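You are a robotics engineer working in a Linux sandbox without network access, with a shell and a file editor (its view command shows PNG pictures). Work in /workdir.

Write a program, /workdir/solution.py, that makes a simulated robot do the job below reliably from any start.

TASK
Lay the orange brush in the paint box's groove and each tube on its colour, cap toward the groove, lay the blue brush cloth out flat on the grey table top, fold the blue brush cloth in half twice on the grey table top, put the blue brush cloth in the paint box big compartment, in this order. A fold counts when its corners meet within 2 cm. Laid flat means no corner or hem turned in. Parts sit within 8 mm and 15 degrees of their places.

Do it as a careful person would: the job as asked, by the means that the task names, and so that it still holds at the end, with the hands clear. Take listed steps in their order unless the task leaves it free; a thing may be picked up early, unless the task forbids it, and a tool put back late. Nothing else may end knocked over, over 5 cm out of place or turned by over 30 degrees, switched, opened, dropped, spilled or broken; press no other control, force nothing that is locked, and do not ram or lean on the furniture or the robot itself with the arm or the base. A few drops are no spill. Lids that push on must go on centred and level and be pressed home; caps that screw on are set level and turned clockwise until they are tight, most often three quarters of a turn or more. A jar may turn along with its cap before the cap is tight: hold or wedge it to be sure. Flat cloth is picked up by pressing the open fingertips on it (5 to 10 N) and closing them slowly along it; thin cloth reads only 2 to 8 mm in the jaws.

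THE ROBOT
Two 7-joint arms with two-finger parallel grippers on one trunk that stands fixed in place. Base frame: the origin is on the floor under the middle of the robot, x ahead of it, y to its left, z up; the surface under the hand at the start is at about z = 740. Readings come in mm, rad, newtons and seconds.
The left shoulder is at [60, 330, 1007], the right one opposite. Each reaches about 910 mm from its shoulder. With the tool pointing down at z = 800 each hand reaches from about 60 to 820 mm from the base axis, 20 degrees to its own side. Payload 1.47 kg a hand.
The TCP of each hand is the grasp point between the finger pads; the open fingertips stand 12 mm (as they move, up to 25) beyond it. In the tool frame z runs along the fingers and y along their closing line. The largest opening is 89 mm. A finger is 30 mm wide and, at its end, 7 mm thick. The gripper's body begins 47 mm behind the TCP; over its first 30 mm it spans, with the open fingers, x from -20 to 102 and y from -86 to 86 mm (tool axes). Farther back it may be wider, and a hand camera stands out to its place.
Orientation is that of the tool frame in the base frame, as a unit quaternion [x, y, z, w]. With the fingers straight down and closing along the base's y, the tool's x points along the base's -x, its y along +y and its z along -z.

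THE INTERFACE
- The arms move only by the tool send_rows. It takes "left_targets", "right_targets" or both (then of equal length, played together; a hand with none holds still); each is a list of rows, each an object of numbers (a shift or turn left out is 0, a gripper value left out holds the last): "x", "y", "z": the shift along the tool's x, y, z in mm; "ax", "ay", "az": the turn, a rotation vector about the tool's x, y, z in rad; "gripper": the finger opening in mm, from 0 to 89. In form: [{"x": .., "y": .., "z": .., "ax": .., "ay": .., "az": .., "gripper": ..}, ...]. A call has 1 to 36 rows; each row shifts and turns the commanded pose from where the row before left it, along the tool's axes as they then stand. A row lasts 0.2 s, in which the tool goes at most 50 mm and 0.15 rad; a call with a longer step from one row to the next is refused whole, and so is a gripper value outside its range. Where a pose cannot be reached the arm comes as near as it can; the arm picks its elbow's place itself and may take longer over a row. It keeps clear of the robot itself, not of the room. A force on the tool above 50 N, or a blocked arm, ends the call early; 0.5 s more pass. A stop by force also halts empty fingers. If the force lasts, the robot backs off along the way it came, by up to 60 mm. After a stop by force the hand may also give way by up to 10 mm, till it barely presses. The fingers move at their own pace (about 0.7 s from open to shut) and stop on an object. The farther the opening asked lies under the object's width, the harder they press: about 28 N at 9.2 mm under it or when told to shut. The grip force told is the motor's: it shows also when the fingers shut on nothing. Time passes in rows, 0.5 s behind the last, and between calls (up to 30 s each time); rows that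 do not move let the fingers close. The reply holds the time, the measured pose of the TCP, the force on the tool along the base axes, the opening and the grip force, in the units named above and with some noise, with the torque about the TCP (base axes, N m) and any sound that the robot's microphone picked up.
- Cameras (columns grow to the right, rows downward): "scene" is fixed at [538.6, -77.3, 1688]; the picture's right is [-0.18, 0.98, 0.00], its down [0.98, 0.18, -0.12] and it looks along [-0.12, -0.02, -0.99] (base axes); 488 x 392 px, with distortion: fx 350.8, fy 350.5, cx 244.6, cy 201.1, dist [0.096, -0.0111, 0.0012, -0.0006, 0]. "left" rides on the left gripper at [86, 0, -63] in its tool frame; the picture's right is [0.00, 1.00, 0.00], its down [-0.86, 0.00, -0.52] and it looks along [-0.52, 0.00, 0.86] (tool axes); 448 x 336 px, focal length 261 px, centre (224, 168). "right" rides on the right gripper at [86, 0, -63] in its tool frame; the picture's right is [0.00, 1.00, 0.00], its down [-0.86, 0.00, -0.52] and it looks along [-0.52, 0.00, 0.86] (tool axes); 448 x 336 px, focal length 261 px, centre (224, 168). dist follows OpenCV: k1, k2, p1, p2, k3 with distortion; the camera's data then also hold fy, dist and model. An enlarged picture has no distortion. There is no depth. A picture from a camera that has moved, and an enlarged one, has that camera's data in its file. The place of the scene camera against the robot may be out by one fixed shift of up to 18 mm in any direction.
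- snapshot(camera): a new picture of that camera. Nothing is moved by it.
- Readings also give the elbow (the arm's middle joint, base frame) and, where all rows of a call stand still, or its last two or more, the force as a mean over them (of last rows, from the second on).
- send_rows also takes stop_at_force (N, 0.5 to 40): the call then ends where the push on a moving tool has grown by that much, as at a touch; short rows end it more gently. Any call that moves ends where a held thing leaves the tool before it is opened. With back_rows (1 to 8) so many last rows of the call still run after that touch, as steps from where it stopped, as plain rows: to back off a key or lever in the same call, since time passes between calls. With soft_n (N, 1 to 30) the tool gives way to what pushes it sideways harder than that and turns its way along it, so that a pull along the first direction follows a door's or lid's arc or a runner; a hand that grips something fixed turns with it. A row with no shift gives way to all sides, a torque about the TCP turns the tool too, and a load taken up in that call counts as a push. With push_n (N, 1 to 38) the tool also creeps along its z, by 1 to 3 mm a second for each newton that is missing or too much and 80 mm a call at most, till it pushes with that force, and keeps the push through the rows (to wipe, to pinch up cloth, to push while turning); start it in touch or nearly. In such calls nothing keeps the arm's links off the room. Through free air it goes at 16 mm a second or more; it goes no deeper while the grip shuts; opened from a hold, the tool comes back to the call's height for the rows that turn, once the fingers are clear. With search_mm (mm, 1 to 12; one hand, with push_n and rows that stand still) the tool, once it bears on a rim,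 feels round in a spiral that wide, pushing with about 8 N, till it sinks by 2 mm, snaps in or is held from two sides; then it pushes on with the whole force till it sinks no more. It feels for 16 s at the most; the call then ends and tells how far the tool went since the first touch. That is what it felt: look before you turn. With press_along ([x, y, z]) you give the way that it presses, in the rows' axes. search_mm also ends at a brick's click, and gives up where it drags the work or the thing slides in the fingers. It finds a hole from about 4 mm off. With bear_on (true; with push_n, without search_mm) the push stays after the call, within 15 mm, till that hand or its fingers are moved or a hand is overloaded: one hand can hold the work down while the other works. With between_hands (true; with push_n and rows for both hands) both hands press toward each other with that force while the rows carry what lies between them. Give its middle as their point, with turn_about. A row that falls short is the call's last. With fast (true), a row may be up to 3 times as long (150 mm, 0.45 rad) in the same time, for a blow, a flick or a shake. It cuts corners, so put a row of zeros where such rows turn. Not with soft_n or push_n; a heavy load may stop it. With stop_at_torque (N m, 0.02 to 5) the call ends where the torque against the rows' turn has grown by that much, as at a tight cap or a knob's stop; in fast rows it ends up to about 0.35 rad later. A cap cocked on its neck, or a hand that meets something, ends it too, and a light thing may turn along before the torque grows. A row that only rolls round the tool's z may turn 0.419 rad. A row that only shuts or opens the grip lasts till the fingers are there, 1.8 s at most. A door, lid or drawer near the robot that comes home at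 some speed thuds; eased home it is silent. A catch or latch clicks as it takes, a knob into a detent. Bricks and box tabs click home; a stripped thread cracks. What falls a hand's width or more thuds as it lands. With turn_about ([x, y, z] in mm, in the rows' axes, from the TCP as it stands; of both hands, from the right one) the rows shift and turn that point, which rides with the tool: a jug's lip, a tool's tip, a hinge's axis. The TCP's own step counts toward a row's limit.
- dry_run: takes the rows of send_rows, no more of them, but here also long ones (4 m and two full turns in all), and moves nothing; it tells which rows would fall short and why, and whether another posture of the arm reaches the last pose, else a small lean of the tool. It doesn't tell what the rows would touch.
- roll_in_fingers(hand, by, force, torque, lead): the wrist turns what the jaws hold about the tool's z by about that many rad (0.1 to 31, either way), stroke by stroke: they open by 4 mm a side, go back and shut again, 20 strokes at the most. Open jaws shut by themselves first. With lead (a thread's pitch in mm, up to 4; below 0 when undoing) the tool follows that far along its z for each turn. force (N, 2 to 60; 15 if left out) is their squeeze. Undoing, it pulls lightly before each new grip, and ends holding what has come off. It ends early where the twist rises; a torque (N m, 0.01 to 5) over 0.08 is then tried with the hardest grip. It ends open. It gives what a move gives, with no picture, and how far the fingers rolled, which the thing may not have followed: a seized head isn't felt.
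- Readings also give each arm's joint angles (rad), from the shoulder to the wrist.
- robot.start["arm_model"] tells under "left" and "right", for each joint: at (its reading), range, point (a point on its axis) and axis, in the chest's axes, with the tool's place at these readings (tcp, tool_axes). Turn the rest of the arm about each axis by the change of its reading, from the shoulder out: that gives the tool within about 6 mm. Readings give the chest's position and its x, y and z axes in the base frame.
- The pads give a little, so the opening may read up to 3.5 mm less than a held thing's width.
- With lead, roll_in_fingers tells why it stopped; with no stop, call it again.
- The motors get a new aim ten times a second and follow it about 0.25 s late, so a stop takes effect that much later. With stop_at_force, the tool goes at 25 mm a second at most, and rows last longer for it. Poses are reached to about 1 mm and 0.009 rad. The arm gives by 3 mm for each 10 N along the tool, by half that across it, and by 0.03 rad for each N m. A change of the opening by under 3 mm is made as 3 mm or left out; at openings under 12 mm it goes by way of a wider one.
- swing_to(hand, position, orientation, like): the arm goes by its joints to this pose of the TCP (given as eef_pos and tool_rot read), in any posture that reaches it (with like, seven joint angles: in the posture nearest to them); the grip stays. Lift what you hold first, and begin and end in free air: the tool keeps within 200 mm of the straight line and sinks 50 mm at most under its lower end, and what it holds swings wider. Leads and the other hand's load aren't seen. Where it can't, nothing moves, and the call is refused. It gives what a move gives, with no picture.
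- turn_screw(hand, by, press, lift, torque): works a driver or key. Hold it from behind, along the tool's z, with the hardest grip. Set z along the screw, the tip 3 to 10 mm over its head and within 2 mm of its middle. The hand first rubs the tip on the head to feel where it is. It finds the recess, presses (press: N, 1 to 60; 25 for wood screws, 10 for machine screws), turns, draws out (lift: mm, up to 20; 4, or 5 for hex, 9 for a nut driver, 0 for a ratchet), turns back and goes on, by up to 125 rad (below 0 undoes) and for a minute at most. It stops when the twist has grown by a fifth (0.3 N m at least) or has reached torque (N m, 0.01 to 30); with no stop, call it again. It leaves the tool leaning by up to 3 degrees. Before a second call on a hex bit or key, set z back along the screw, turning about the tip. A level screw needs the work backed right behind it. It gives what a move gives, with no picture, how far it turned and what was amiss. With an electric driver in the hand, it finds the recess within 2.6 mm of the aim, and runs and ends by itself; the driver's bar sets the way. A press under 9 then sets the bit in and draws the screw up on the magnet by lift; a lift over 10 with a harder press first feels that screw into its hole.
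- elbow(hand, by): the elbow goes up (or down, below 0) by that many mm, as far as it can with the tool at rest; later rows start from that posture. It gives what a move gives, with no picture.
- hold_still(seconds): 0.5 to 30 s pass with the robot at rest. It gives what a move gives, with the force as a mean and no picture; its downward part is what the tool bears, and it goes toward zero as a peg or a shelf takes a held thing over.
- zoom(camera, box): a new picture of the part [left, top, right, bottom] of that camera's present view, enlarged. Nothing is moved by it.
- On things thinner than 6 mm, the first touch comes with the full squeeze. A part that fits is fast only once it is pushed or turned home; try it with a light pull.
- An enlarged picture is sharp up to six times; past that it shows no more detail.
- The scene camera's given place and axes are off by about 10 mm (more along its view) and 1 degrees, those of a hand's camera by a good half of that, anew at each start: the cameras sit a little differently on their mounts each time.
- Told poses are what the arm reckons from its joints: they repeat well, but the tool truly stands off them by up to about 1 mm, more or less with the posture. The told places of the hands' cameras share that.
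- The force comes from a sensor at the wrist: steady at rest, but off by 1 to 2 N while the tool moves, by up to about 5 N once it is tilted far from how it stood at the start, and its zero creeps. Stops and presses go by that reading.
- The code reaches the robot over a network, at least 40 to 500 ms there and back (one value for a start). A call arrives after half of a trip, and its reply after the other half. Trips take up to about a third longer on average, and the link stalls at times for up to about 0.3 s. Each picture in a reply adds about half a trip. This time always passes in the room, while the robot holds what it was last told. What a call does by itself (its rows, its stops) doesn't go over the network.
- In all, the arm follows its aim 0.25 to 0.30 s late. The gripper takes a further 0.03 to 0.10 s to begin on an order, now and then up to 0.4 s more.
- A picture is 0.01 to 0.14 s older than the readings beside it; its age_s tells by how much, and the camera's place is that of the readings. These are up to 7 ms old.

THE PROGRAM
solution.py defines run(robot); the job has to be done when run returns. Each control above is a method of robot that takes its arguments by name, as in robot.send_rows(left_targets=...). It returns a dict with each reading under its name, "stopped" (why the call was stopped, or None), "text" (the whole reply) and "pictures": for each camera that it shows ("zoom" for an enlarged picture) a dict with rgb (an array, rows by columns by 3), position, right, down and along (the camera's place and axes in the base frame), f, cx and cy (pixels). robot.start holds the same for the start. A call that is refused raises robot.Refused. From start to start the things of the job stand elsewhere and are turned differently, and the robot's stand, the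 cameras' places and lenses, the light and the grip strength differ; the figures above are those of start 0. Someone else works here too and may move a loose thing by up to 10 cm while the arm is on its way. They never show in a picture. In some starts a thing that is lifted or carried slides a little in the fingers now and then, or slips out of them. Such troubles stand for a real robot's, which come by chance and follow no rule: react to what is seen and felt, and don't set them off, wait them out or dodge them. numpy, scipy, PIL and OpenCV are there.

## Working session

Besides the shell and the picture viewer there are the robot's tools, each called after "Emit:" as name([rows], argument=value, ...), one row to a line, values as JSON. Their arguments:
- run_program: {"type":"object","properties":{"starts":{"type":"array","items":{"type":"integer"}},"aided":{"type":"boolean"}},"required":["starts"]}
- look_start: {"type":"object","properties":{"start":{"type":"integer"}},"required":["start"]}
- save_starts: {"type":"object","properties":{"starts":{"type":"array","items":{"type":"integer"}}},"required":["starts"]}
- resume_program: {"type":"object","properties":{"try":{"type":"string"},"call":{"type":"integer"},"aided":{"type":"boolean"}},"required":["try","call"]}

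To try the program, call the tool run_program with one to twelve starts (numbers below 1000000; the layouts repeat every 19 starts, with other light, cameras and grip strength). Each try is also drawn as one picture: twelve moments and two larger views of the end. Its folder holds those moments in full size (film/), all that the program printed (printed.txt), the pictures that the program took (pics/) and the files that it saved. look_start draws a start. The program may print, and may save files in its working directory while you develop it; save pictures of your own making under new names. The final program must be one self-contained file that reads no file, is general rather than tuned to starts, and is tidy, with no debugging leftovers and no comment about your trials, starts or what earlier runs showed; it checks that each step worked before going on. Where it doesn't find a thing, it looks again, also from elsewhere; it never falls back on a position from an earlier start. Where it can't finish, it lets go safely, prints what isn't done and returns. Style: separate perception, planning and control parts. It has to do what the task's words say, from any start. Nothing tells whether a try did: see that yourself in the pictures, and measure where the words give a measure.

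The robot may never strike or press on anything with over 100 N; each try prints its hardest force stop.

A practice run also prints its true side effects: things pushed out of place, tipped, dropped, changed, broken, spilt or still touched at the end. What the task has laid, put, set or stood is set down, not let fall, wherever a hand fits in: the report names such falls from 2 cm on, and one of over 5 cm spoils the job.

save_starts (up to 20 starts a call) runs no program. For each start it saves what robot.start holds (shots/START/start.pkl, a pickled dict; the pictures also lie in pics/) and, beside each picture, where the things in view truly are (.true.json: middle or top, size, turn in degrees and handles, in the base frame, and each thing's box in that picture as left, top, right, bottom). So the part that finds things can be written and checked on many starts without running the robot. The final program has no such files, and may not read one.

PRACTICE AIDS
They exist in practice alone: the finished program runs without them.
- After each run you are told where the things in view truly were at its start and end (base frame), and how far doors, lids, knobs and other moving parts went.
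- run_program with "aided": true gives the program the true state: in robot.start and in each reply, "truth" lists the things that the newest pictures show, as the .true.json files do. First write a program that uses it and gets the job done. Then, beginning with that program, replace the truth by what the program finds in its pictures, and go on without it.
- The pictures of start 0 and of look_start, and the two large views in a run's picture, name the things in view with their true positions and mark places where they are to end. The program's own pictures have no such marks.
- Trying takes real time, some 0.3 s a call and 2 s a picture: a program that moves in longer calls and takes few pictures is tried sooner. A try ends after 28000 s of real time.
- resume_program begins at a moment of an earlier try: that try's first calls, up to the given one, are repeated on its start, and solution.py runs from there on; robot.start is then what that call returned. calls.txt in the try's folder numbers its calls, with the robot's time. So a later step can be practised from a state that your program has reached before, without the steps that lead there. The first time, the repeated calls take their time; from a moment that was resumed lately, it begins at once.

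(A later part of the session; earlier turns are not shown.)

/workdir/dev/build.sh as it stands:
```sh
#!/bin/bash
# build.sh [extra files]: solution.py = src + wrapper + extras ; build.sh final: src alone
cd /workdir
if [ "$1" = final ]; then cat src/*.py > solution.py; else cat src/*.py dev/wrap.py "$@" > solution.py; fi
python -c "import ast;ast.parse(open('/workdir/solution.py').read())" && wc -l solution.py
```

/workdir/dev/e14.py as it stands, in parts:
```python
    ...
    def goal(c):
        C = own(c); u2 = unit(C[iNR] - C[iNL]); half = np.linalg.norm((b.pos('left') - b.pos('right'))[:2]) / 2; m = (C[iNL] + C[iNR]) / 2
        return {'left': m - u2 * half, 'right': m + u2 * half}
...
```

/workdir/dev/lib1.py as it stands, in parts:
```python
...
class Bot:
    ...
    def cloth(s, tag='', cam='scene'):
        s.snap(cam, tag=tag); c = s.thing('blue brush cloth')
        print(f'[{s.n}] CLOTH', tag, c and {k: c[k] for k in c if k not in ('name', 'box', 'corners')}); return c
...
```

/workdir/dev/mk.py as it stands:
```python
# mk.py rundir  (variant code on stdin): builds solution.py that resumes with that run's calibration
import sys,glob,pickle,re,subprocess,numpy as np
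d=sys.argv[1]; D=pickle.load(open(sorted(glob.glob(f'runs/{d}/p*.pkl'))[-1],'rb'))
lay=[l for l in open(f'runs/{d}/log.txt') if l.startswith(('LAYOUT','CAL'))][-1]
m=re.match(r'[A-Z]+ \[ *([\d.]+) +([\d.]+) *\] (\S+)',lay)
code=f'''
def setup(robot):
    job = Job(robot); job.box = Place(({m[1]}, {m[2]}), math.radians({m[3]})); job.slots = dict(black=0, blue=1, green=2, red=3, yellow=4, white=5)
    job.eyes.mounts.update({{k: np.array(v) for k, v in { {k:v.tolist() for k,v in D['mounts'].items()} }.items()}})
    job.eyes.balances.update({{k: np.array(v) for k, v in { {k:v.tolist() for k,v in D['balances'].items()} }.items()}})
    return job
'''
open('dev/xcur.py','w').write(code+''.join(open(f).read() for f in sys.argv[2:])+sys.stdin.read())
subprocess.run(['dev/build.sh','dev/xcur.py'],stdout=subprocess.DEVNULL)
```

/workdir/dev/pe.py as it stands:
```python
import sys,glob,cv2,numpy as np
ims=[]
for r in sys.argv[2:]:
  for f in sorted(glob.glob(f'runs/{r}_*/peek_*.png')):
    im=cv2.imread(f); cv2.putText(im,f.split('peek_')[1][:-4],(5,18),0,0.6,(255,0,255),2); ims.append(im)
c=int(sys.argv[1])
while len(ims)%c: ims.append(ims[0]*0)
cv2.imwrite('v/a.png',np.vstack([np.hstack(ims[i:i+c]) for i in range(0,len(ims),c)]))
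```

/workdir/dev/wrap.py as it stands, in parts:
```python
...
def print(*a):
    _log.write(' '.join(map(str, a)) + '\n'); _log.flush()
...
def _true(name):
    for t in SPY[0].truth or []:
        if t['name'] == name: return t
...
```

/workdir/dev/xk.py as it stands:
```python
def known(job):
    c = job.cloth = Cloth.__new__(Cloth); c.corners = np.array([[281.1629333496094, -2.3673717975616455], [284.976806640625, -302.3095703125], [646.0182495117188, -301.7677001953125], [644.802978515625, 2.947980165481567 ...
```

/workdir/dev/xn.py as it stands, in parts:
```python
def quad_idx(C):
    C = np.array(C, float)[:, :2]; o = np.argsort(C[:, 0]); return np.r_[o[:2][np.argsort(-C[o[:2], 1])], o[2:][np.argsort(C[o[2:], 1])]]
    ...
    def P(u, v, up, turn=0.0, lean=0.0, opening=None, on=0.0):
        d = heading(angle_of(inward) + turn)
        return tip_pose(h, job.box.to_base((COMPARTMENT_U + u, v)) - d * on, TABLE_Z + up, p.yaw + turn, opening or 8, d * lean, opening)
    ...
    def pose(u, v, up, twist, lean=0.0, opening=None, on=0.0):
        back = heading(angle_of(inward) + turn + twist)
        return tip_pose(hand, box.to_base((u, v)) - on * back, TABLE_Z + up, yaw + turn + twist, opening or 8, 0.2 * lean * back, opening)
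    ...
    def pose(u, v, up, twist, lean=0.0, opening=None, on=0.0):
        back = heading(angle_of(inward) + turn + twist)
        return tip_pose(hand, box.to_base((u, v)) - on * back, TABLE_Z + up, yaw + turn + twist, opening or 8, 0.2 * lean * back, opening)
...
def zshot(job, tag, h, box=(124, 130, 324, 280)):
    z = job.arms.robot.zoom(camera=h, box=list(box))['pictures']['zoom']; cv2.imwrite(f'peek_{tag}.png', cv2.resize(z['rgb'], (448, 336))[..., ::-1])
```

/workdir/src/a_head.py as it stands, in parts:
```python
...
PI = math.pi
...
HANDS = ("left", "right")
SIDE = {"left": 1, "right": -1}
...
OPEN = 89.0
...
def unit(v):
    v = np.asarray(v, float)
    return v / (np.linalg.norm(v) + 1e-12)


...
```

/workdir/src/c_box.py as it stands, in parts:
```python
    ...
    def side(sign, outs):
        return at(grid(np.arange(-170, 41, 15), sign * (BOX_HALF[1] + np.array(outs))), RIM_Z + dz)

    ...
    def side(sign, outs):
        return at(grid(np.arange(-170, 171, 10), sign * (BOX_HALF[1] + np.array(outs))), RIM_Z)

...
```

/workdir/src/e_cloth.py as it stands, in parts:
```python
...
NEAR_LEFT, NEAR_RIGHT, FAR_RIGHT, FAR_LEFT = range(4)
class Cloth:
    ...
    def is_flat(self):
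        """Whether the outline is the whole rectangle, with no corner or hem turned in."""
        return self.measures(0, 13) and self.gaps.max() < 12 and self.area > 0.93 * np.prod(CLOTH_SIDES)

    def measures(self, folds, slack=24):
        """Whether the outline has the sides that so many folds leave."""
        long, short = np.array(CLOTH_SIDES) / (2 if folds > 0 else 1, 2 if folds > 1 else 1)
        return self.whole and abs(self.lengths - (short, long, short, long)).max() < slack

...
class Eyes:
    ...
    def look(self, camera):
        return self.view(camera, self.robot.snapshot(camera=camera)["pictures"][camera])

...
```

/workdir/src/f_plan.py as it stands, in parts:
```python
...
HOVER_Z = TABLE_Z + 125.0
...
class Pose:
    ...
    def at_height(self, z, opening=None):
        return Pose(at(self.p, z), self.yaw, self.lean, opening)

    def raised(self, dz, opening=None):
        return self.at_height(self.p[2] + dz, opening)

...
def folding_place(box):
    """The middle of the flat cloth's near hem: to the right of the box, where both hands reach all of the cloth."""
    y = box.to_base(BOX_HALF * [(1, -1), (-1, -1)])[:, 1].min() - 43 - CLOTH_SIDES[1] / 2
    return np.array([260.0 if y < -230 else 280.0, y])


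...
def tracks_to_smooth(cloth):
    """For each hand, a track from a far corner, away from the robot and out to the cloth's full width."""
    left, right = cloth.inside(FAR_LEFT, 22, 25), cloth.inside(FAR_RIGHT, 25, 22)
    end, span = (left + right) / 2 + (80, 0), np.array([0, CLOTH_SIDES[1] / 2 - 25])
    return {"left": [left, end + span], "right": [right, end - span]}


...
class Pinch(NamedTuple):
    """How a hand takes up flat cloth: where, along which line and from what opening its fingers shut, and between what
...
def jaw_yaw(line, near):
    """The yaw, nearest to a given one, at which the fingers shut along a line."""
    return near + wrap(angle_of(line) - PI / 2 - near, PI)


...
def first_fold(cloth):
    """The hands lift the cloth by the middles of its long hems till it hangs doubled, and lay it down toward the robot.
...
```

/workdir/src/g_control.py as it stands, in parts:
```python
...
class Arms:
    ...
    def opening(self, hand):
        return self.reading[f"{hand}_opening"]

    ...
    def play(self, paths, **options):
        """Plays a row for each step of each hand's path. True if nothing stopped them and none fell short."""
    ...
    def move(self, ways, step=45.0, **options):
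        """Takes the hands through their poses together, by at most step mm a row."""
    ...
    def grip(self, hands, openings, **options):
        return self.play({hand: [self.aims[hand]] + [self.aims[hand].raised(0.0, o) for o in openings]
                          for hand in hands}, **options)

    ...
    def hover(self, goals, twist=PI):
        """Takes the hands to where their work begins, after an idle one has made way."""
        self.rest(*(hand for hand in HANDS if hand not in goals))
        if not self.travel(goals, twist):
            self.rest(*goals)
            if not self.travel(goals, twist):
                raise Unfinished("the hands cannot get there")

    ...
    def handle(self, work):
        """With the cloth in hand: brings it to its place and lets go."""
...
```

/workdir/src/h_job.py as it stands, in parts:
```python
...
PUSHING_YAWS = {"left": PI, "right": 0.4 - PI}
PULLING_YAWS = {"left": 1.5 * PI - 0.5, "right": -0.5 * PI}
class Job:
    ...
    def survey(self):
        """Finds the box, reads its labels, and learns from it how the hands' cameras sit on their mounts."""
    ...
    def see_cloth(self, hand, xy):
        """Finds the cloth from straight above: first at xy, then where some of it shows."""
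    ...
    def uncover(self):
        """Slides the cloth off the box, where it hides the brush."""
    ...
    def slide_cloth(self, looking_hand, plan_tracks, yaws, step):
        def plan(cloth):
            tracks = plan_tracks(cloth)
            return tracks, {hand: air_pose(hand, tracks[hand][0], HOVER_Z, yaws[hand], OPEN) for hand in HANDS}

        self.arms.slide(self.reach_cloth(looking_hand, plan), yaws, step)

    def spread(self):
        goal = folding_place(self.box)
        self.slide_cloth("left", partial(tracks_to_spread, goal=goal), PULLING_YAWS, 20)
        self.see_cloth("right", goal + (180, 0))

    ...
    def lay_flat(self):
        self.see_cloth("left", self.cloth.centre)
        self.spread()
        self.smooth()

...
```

View /workdir/v/a.png

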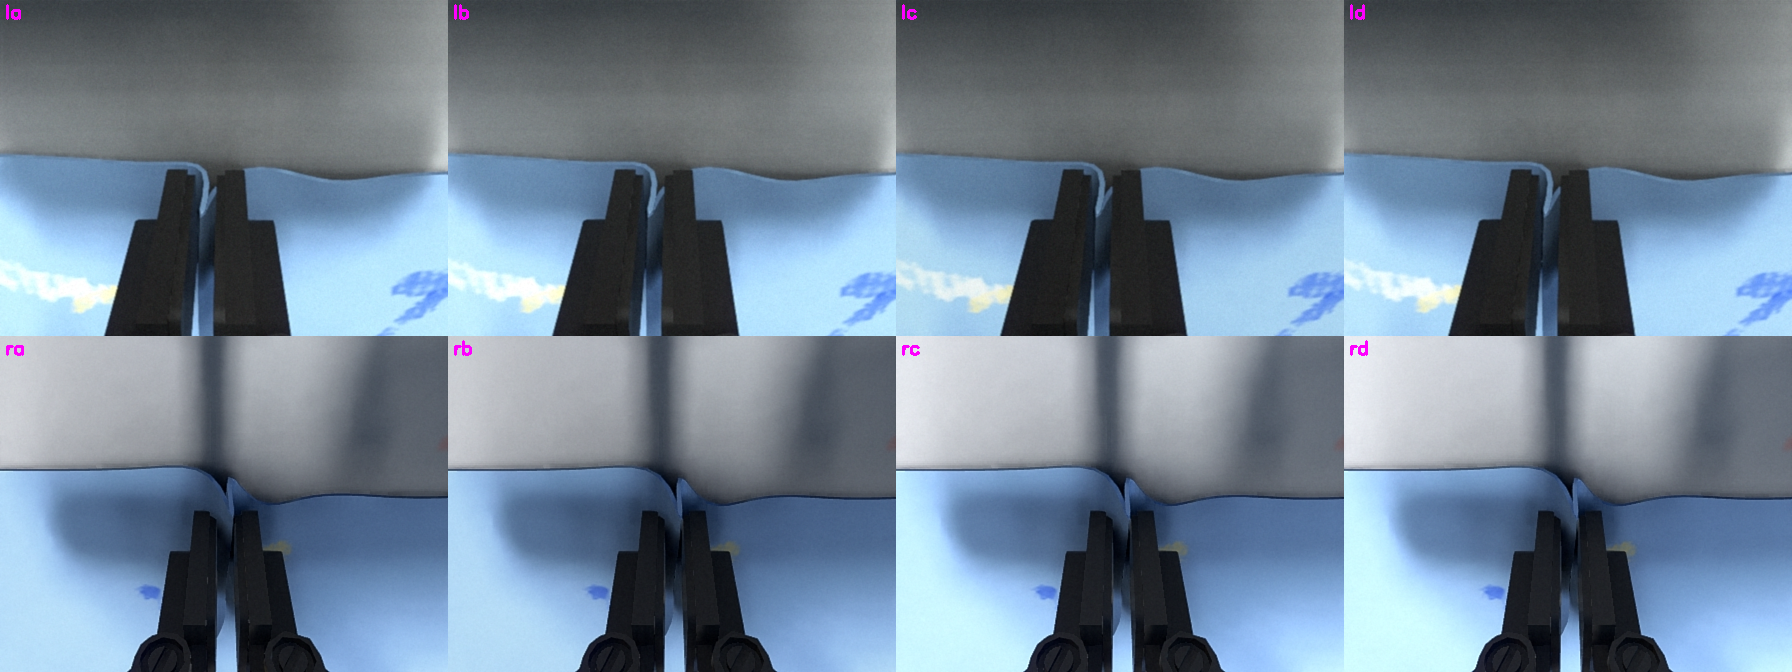

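```bash
cd /workdir && python dev/mk.py 055_start348 dev/xn.py dev/xk.py <<'EOF'
def experiment(robot):
    job = known(setup(robot)); A = job.arms; work = first_fold(job.cloth); P = {h: w.pinch for h, w in work.items()}
    print('RES', [l for l in robot.start['text'].split('\n') if not l.startswith(('chest', 'left_j', 'right_j', 'left_e', 'right_e', 'left j', 'right j'))])
    def both(tag):
        print('RES', tag, A.reading['time_s'], [(A.opening(h), A.reading[h + '_finger_force'], A.reading[h + '_wrist_force'], A.reading[h + '_eef_pos']) for h in HANDS])
        for h in HANDS: zshot(job, f'{h[0]}{tag}', h, (64, 90, 384, 330))
    both('a')
    for tag in 'bcd':
        A.move({h: [A.aims[h].raised(2)] for h in P}); both(tag)
EOF
```

```text
(no output)
```

Emit:
resume_program(try="060_start348", call=155)

```text
start 348: the program ran to its end; ended at 395 s after 11 calls; force stops 0; side effects: brush cloth is still touched; picture: runs/063_start348/film.png
truly, at the start (base frame, mm): white small tube middle [548.0, 246.0, 754.0], turned -90.0 degrees; yellow small tube middle [444.0, 114.0, 754.0], turned 90.0 degrees; red small tube middle [548.0, 115.0, 754.0], turned 90.0 degrees; green small tube middle [444.0, 246.0, 754.0], turned -90.0 degrees; blue small tube middle [496.0, 114.0, 754.0], turned 90.0 degrees; black small tube middle [496.0, 246.0, 754.0], turned -90.0 degrees; blue brush cloth middle [738.0, 120.0, 745.0], its own corners [[575.0, 291.0, 748.0], [542.0, 3.0, 741.0], [900.0, -44.0, 741.0], [925.0, 257.0, 741.0]], 100% lying open; grey table top top [573.0, -270.0, 740.0], turned 90.0 degrees; paint box big compartment top [512.0, 180.0, 746.0], turned -90.0 degrees; canvas key middle [493.0, 419.0, 759.0], turned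 -180.0 degrees; canvas key middle [441.0, 419.0, 759.0], turned -180.0 degrees; canvas key middle [389.0, 419.0, 759.0], turned -180.0 degrees; canvas key middle [493.0, 499.0, 759.0], turned -180.0 degrees; canvas key middle [441.0, 499.0, 759.0], turned -180.0 degrees; key rest middle [415.0, 455.0, 748.0], turned -90.0 degrees; canvas key middle [389.0, 499.0, 759.0], turned -180.0 degrees
truly, at the end (base frame, mm): white small tube middle [322.0, 291.0, 754.0], turned -1.0 degrees; yellow small tube middle [325.0, 245.0, 754.0], turned -1.0 degrees; red small tube middle [324.0, 203.0, 754.0], turned 0.0 degrees; blue small tube middle [323.0, 113.0, 754.0], turned -2.0 degrees; black small tube middle [322.0, 77.0, 754.0], turned 4.0 degrees; orange brush middle [397.0, 179.0, 752.0], turned -90.0 degrees; blue brush cloth middle [464.0, -157.0, 743.0], its own corners [[307.0, 0.0, 741.0], [309.0, -301.0, 741.0], [607.0, -311.0, 741.0], [622.0, -9.0, 741.0]], 87% lying open; grey table top top [573.0, -270.0, 740.0], turned 90.0 degrees; paint box big compartment top [512.0, 180.0, 746.0], turned -90.0 degrees; paint box middle [438.0, 180.0, 753.0], turned -90.0 degrees; yellow t-shirt middle [644.0, -430.0, 775.0], its own corners (two of the hem, then the upper outer ends) [[564.0, -425.0, 742.0], [639.0, -407.0, 741.0], [661.0, -528.0, 741.0], [583.0, -357.0, 743.0]], the middle of its top edge [736.0, -482.0, 742.0], 17% lying open; folded t-shirt middle [394.0, -688.0, 750.0], turned -91.0 degrees; folded t-shirt middle [385.0, -693.0, 771.0], turned -89.0 degrees; canvas key middle [441.0, 419.0, 759.0], turned -180.0 degrees; canvas key middle [493.0, 419.0, 759.0], turned -180.0 degrees
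```

```bash
cd /workdir && grep -E "RES|CRASH" runs/063_start348/log.txt; python dev/pe.py 4 063
```

```text
RES ['time_s: 389.4', 'left_tool_rot: [0.704, 0.71, 0.001, 0.002]', 'left_wrist_force: [-0.8, 0.4, 8.1]', 'left_mean force: [0.04, 0.13, 7.35]', 'left_ft_torque: [0.03, 0.05, 0.01]', 'left_opening: 5.2', 'left_finger_force: 2.8', 'right_tool_rot: [0.711, -0.703, 0.001, -0.004]', 'right_wrist_force: [1.3, 0.0, 6.8]', 'right_mean force: [0.88, 0.28, 7.34]', 'right_ft_torque: [-0.05, -0.1, 0.01]', 'right_opening: 5.6', 'right_finger_force: 3.2']
RES a 389.4 [(5.2, 2.8, [-0.8, 0.4, 8.1], [464.2, -25.6, 766.8]), (5.6, 3.2, [1.3, 0.0, 6.8], [468.2, -277.2, 766.8])]
RES b 391.2 [(5.2, 3.1, [1.5, -0.6, 4.1], [464.0, -25.5, 766.9]), (2.4, 28.0, [1.6, 0.6, 4.9], [467.5, -277.1, 767.1])]
RES c 393.1 [(2.4, 27.8, [0.1, -1.3, 2.5], [463.2, -24.2, 766.8]), (2.4, 28.3, [1.1, 1.4, 2.9], [465.7, -277.3, 767.3])]
RES d 394.4 [(2.4, 27.8, [0.6, -1.2, 0.2], [463.1, -24.0, 767.8]), (2.4, 27.8, [0.0, 1.5, 0.4], [464.2, -277.4, 768.2])]
```

View /workdir/v/a.png

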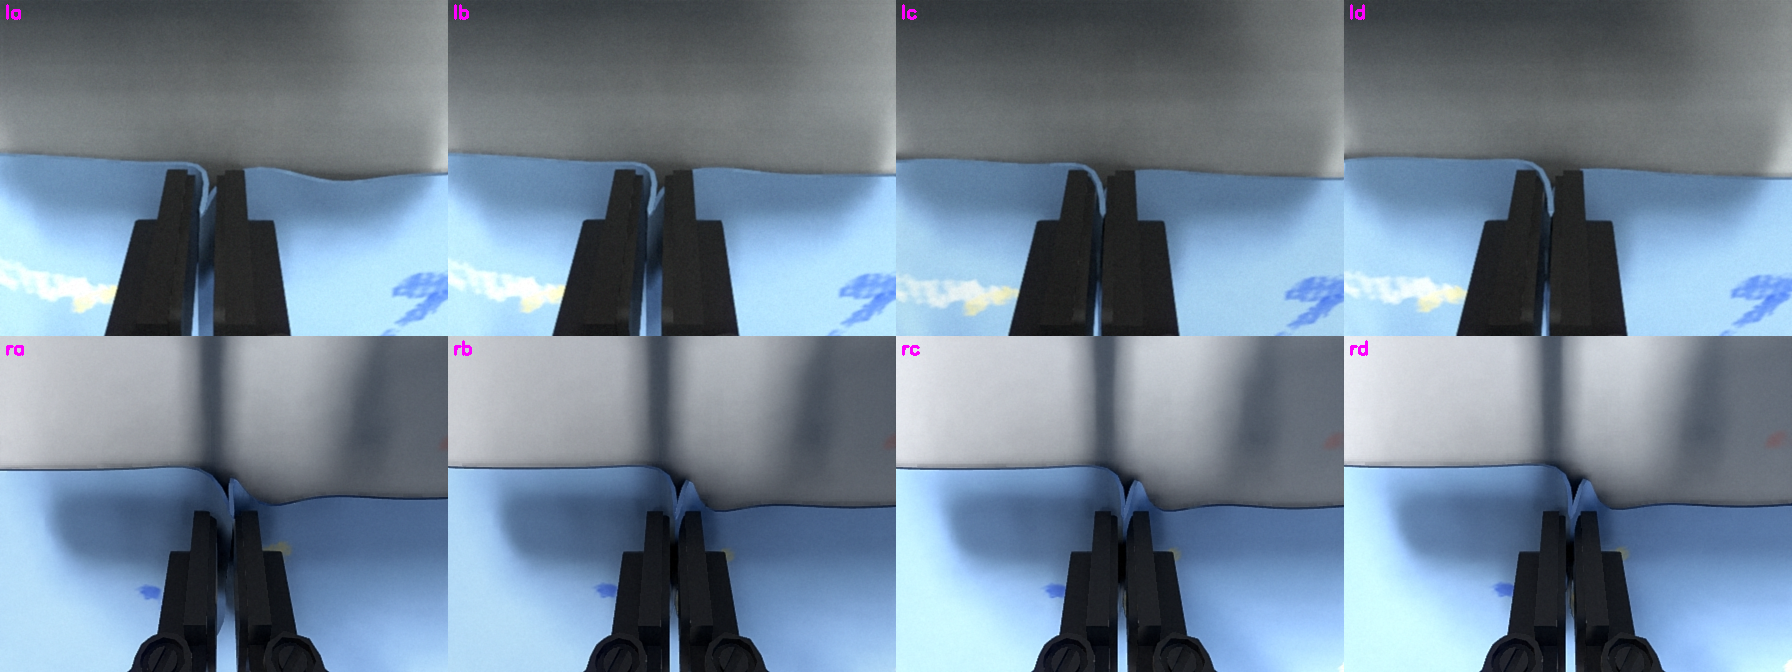

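```bash
cd /workdir && python dev/mk.py 055_start348 dev/xn.py dev/xk.py <<'EOF'
def experiment(robot):
    job = known(setup(robot)); A = job.arms; work = first_fold(job.cloth); P = {h: w.pinch for h, w in work.items()}
    def both(tag):
        for h in HANDS: zshot(job, f'{h[0]}{tag}', h, (64, 90, 384, 330))
        t = _true('blue brush cloth')
        print('RES', tag, A.reading['time_s'], [(A.opening(h), A.reading[h + '_finger_force'], A.reading[h + '_wrist_force'][2], A.reading[h + '_eef_pos'][2]) for h in HANDS], t and np.array(t['own_corners'])[:, :2].astype(int).tolist())
    A.play({h: [q.at_height(770, q.opening) for q in [p.pose(o) for o in np.linspace(64, 12, 8)]] for h, p in P.items()}, push_n=7); both('a')
    A.move({h: [A.aims[h].raised(7)] for h in P}, 2); both('b')
    A.grip(P, [0, 0]); both('c')
    A.move({h: [A.aims[h].raised(12)] for h in P}, 6); both('d')
    A.handle(work); job.see_cloth('right', job.cloth.centre + (30, 0))
EOF
```

```text
(no output)
```

Emit:
resume_program(try="060_start348", call=154, aided=true)

```text
start 348: the program ran to its end; ended at 427 s after 22 calls; force stops 0; side effects: none; picture: runs/064_start348/film.png
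truly, at the start (base frame, mm): white small tube middle [548.0, 246.0, 754.0], turned -90.0 degrees; yellow small tube middle [444.0, 114.0, 754.0], turned 90.0 degrees; red small tube middle [548.0, 115.0, 754.0], turned 90.0 degrees; green small tube middle [444.0, 246.0, 754.0], turned -90.0 degrees; blue small tube middle [496.0, 114.0, 754.0], turned 90.0 degrees; black small tube middle [496.0, 246.0, 754.0], turned -90.0 degrees; blue brush cloth middle [738.0, 120.0, 745.0], its own corners [[575.0, 291.0, 748.0], [542.0, 3.0, 741.0], [900.0, -44.0, 741.0], [925.0, 257.0, 741.0]], 100% lying open; grey table top top [573.0, -270.0, 740.0], turned 90.0 degrees; paint box big compartment top [512.0, 180.0, 746.0], turned -90.0 degrees; canvas key middle [493.0, 419.0, 759.0], turned -180.0 degrees; canvas key middle [441.0, 419.0, 759.0], turned -180.0 degrees; canvas key middle [389.0, 419.0, 759.0], turned -180.0 degrees; canvas key middle [493.0, 499.0, 759.0], turned -180.0 degrees; canvas key middle [441.0, 499.0, 759.0], turned -180.0 degrees; key rest middle [415.0, 455.0, 748.0], turned -90.0 degrees; canvas key middle [389.0, 499.0, 759.0], turned -180.0 degrees
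truly, at the end (base frame, mm): white small tube middle [322.0, 291.0, 754.0], turned -1.0 degrees; yellow small tube middle [325.0, 245.0, 754.0], turned -1.0 degrees; red small tube middle [324.0, 203.0, 754.0], turned 0.0 degrees; green small tube middle [323.0, 160.0, 754.0], turned 0.0 degrees; blue small tube middle [323.0, 113.0, 754.0], turned -2.0 degrees; black small tube middle [322.0, 77.0, 754.0], turned 4.0 degrees; orange brush middle [397.0, 179.0, 752.0], turned -90.0 degrees; blue brush cloth middle [496.0, -155.0, 742.0], its own corners [[579.0, 11.0, 741.0], [601.0, -291.0, 741.0], [566.0, -311.0, 741.0], [575.0, -9.0, 743.0]], 55% lying open; grey table top top [573.0, -270.0, 740.0], turned 90.0 degrees; paint box big compartment top [512.0, 180.0, 746.0], turned -90.0 degrees; canvas key middle [337.0, 499.0, 759.0], turned -180.0 degrees; canvas key middle [389.0, 499.0, 759.0], turned -180.0 degrees; canvas key middle [441.0, 499.0, 759.0], turned -180.0 degrees; canvas key middle [337.0, 419.0, 759.0], turned -180.0 degrees; canvas key middle [389.0, 419.0, 759.0], turned -180.0 degrees; key rest middle [415.0, 455.0, 748.0], turned -90.0 degrees
```

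```bash
cd /workdir && grep -E "RES|CRASH|CLOTH|TRUE" runs/064_start348/log.txt; python dev/pe.py 4 064
```

```text
RES a 383.6 [(11.2, 1.9, 7.0, 767.0), (10.4, 5.1, 6.4, 766.7)] [[306, -3], [312, -307], [619, -306], [623, -4]]
RES b 385.6 [(10.4, 0.0, -0.1, 769.2), (8.8, 0.0, 0.2, 769.9)] [[306, 1], [300, -302], [617, -308], [624, -6]]
RES c 392.0 [(2.8, 6.0, -0.2, 769.3), (2.4, 13.7, 1.9, 770.2)] [[302, 2], [295, -301], [610, -311], [621, -9]]
RES d 393.5 [(2.8, 6.1, -0.1, 782.0), (2.4, 13.7, -0.1, 781.8)] [[302, 2], [295, -301], [608, -312], [619, -9]]
CLOTH [[401, -11], [404, -308], [604, -286], [581, 15]] len [297.5 201.4 301.5 182.5] gaps [2.5 5.8 0.5 4. ] area 0.501 True
TRUE  [[579, 11, 741], [601, -291, 741], [566, -311, 741], [575, -9, 743]] 757.0 0.55 {'03': (20, 20), '12': (40, 40)}
```

View /workdir/v/a.png

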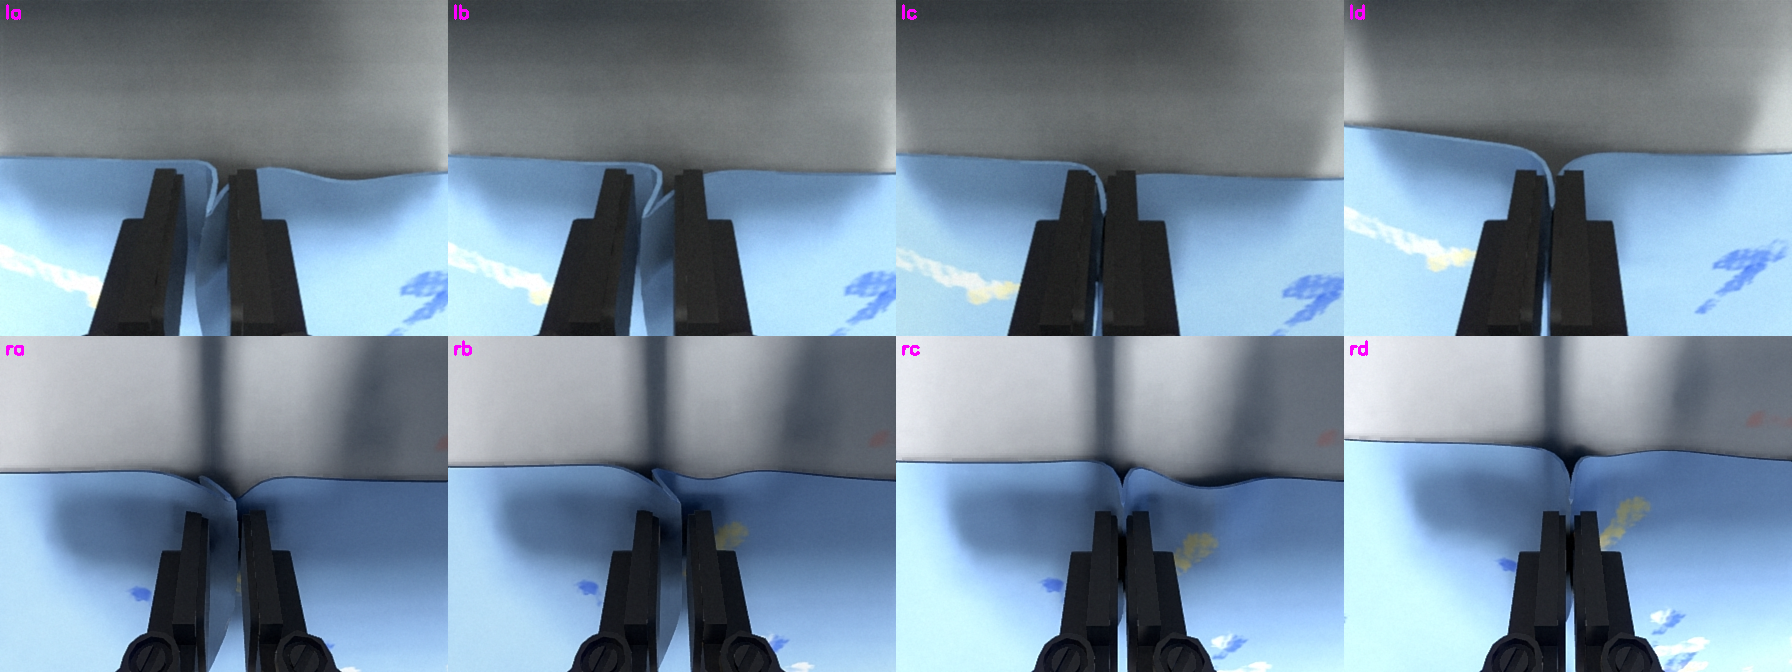

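```bash
cd /workdir && cat > dev/x13.py <<'EOF'
def try_pinch(job, tag, inset=24, opening=48, force=7, last=None, lift=8):
    A = job.arms; cloth = job.cloth; ahead = unit(cloth.side(FAR_LEFT) - cloth.side(NEAR_RIGHT)); P = {}; O = {}
    for hand, middle in (('left', cloth.middle(FAR_LEFT)), ('right', cloth.middle(NEAR_RIGHT))):
        O[hand] = -unit(cloth.centre - middle)
        P[hand] = Pinch(hand, middle - inset * O[hand], ahead, jaw_yaw(ahead, SIDE[hand] * 1.5 * PI), opening, False, force, (1.2, OPEN))
    C0 = np.array(_true('blue brush cloth')['own_corners'])[:, :2]; idx = quad_idx(C0); C0 = C0[idx]
    A.hover({h: p.pose(p.opening).at_height(HOVER_Z, p.opening) for h, p in P.items()}, twist=0.9)
    A.move({h: [p.pose(p.opening, 35)] for h, p in P.items()}, 25)
    A.move({h: [p.pose(p.opening, 4)] for h, p in P.items()}, 12)
    A.grip(P, [None] * 5, push_n=force); t0 = A.reading['time_s']
    n = int(round(opening / 6)) + 1
    if last:
        A.grip(P, np.linspace(opening, 12, n - 2)[1:], push_n=force); A.grip(P, [None] * 4, push_n=last); A.grip(P, [6, 0, 0], push_n=last)
    else:
        A.grip(P, np.r_[np.linspace(opening, 0, n)[1:], 0, 0], push_n=force)
    dt = A.reading['time_s'] - t0; o1 = {h: A.opening(h) for h in P}
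    if lift < 8: A.move({h: [A.aims[h].raised(6)] for h in P}, lift); A.move({h: [A.aims[h].raised(11)] for h in P}, 8)
    else: A.move({h: [A.aims[h].raised(15)] for h in P}, 8)
    for h in P:
        v = job.eyes.look(h); cv2.imwrite(f'peek_{tag}{h[0]}.png', v.pic['rgb'][100:250, 124:324, ::-1])
        pickle.dump(dict(pic=v.pic, held=P[h].held, out=O[h], ahead=ahead, mount=job.eyes.mounts[h], balance=job.eyes.balances[h]), open(f'hem_{tag}{h[0]}.pk', 'wb'))
    C = np.array(_true('blue brush cloth')['own_corners'])[:, :2][idx]; D = C - C0
    off = [(np.linalg.norm(C[a] - A.pose(h).p[:2]) - np.linalg.norm(C[b] - A.pose(h).p[:2])) for h, a, b in (('left', 0, 3), ('right', 1, 2))]
    print('RES', tag, f'dt{dt:.1f}', *[f'{o1[h]:.1f}>{A.opening(h):.1f}' for h in P], 'off', *np.round(off).astype(int), 'lat', *D[:, 1].round().astype(int), 'x', int(cloth.centre[0]))
    A.move({h: [A.aims[h].raised(-8)] for h in P}, 8)
    A.move({h: [p.pose(o, up) for o, up in ((20, 6), (35, 6), (p.opening, 8), (p.opening, 60))] for h, p in P.items()}, 12)
def experiment(robot):
    job = Job(robot); job.survey(); job.uncover(); job.lay_flat()
    V = [('a', {}), ('b', dict(lift=1)), ('c', dict(opening=56, lift=1)), ('d', dict(opening=56, force=5, lift=1)), ('e', dict(opening=64, lift=1)), ('f', dict(opening=56, last=3, lift=1)), ('g', dict(opening=56, inset=17, lift=1))]
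    k0 = int(abs(robot.start['left_eef_pos'][2]) * 10) % len(V); goal = folding_place(job.box)
    for k in range(14):
        name, kw = V[(k + k0) % len(V)]
        try_pinch(job, f'{name}{k:02d}', **kw)
        job.see_cloth('right', job.cloth.centre)
        if job.cloth.centre[0] < goal[0] + 186:
            def away(c):
                T = tracks_to_smooth(c); return {h: [t[0], np.array([goal[0] + 363, t[1][1] + goal[1] - c.centre[1]])] for h, t in T.items()}
            job.slide_cloth("right", away, PUSHING_YAWS, 15)
        else:
            job.slide_cloth("left", partial(tracks_to_spread, goal=goal - (15, 0)), PULLING_YAWS, 20)
        c = job.see_cloth("right", goal + (180, 0))
        if not c.measures(0, 8) or not c.is_flat():
            print('RES notflat', c.lengths)
            job.slide_cloth("right", tracks_to_smooth, PUSHING_YAWS, 15); job.see_cloth("right", job.cloth.centre + (80, 0)); job.spread()
EOF
cat dev/xn.py | head -2 > dev/xq.py; dev/build.sh dev/xq.py dev/x13.py
```

```text
1775 solution.py
```

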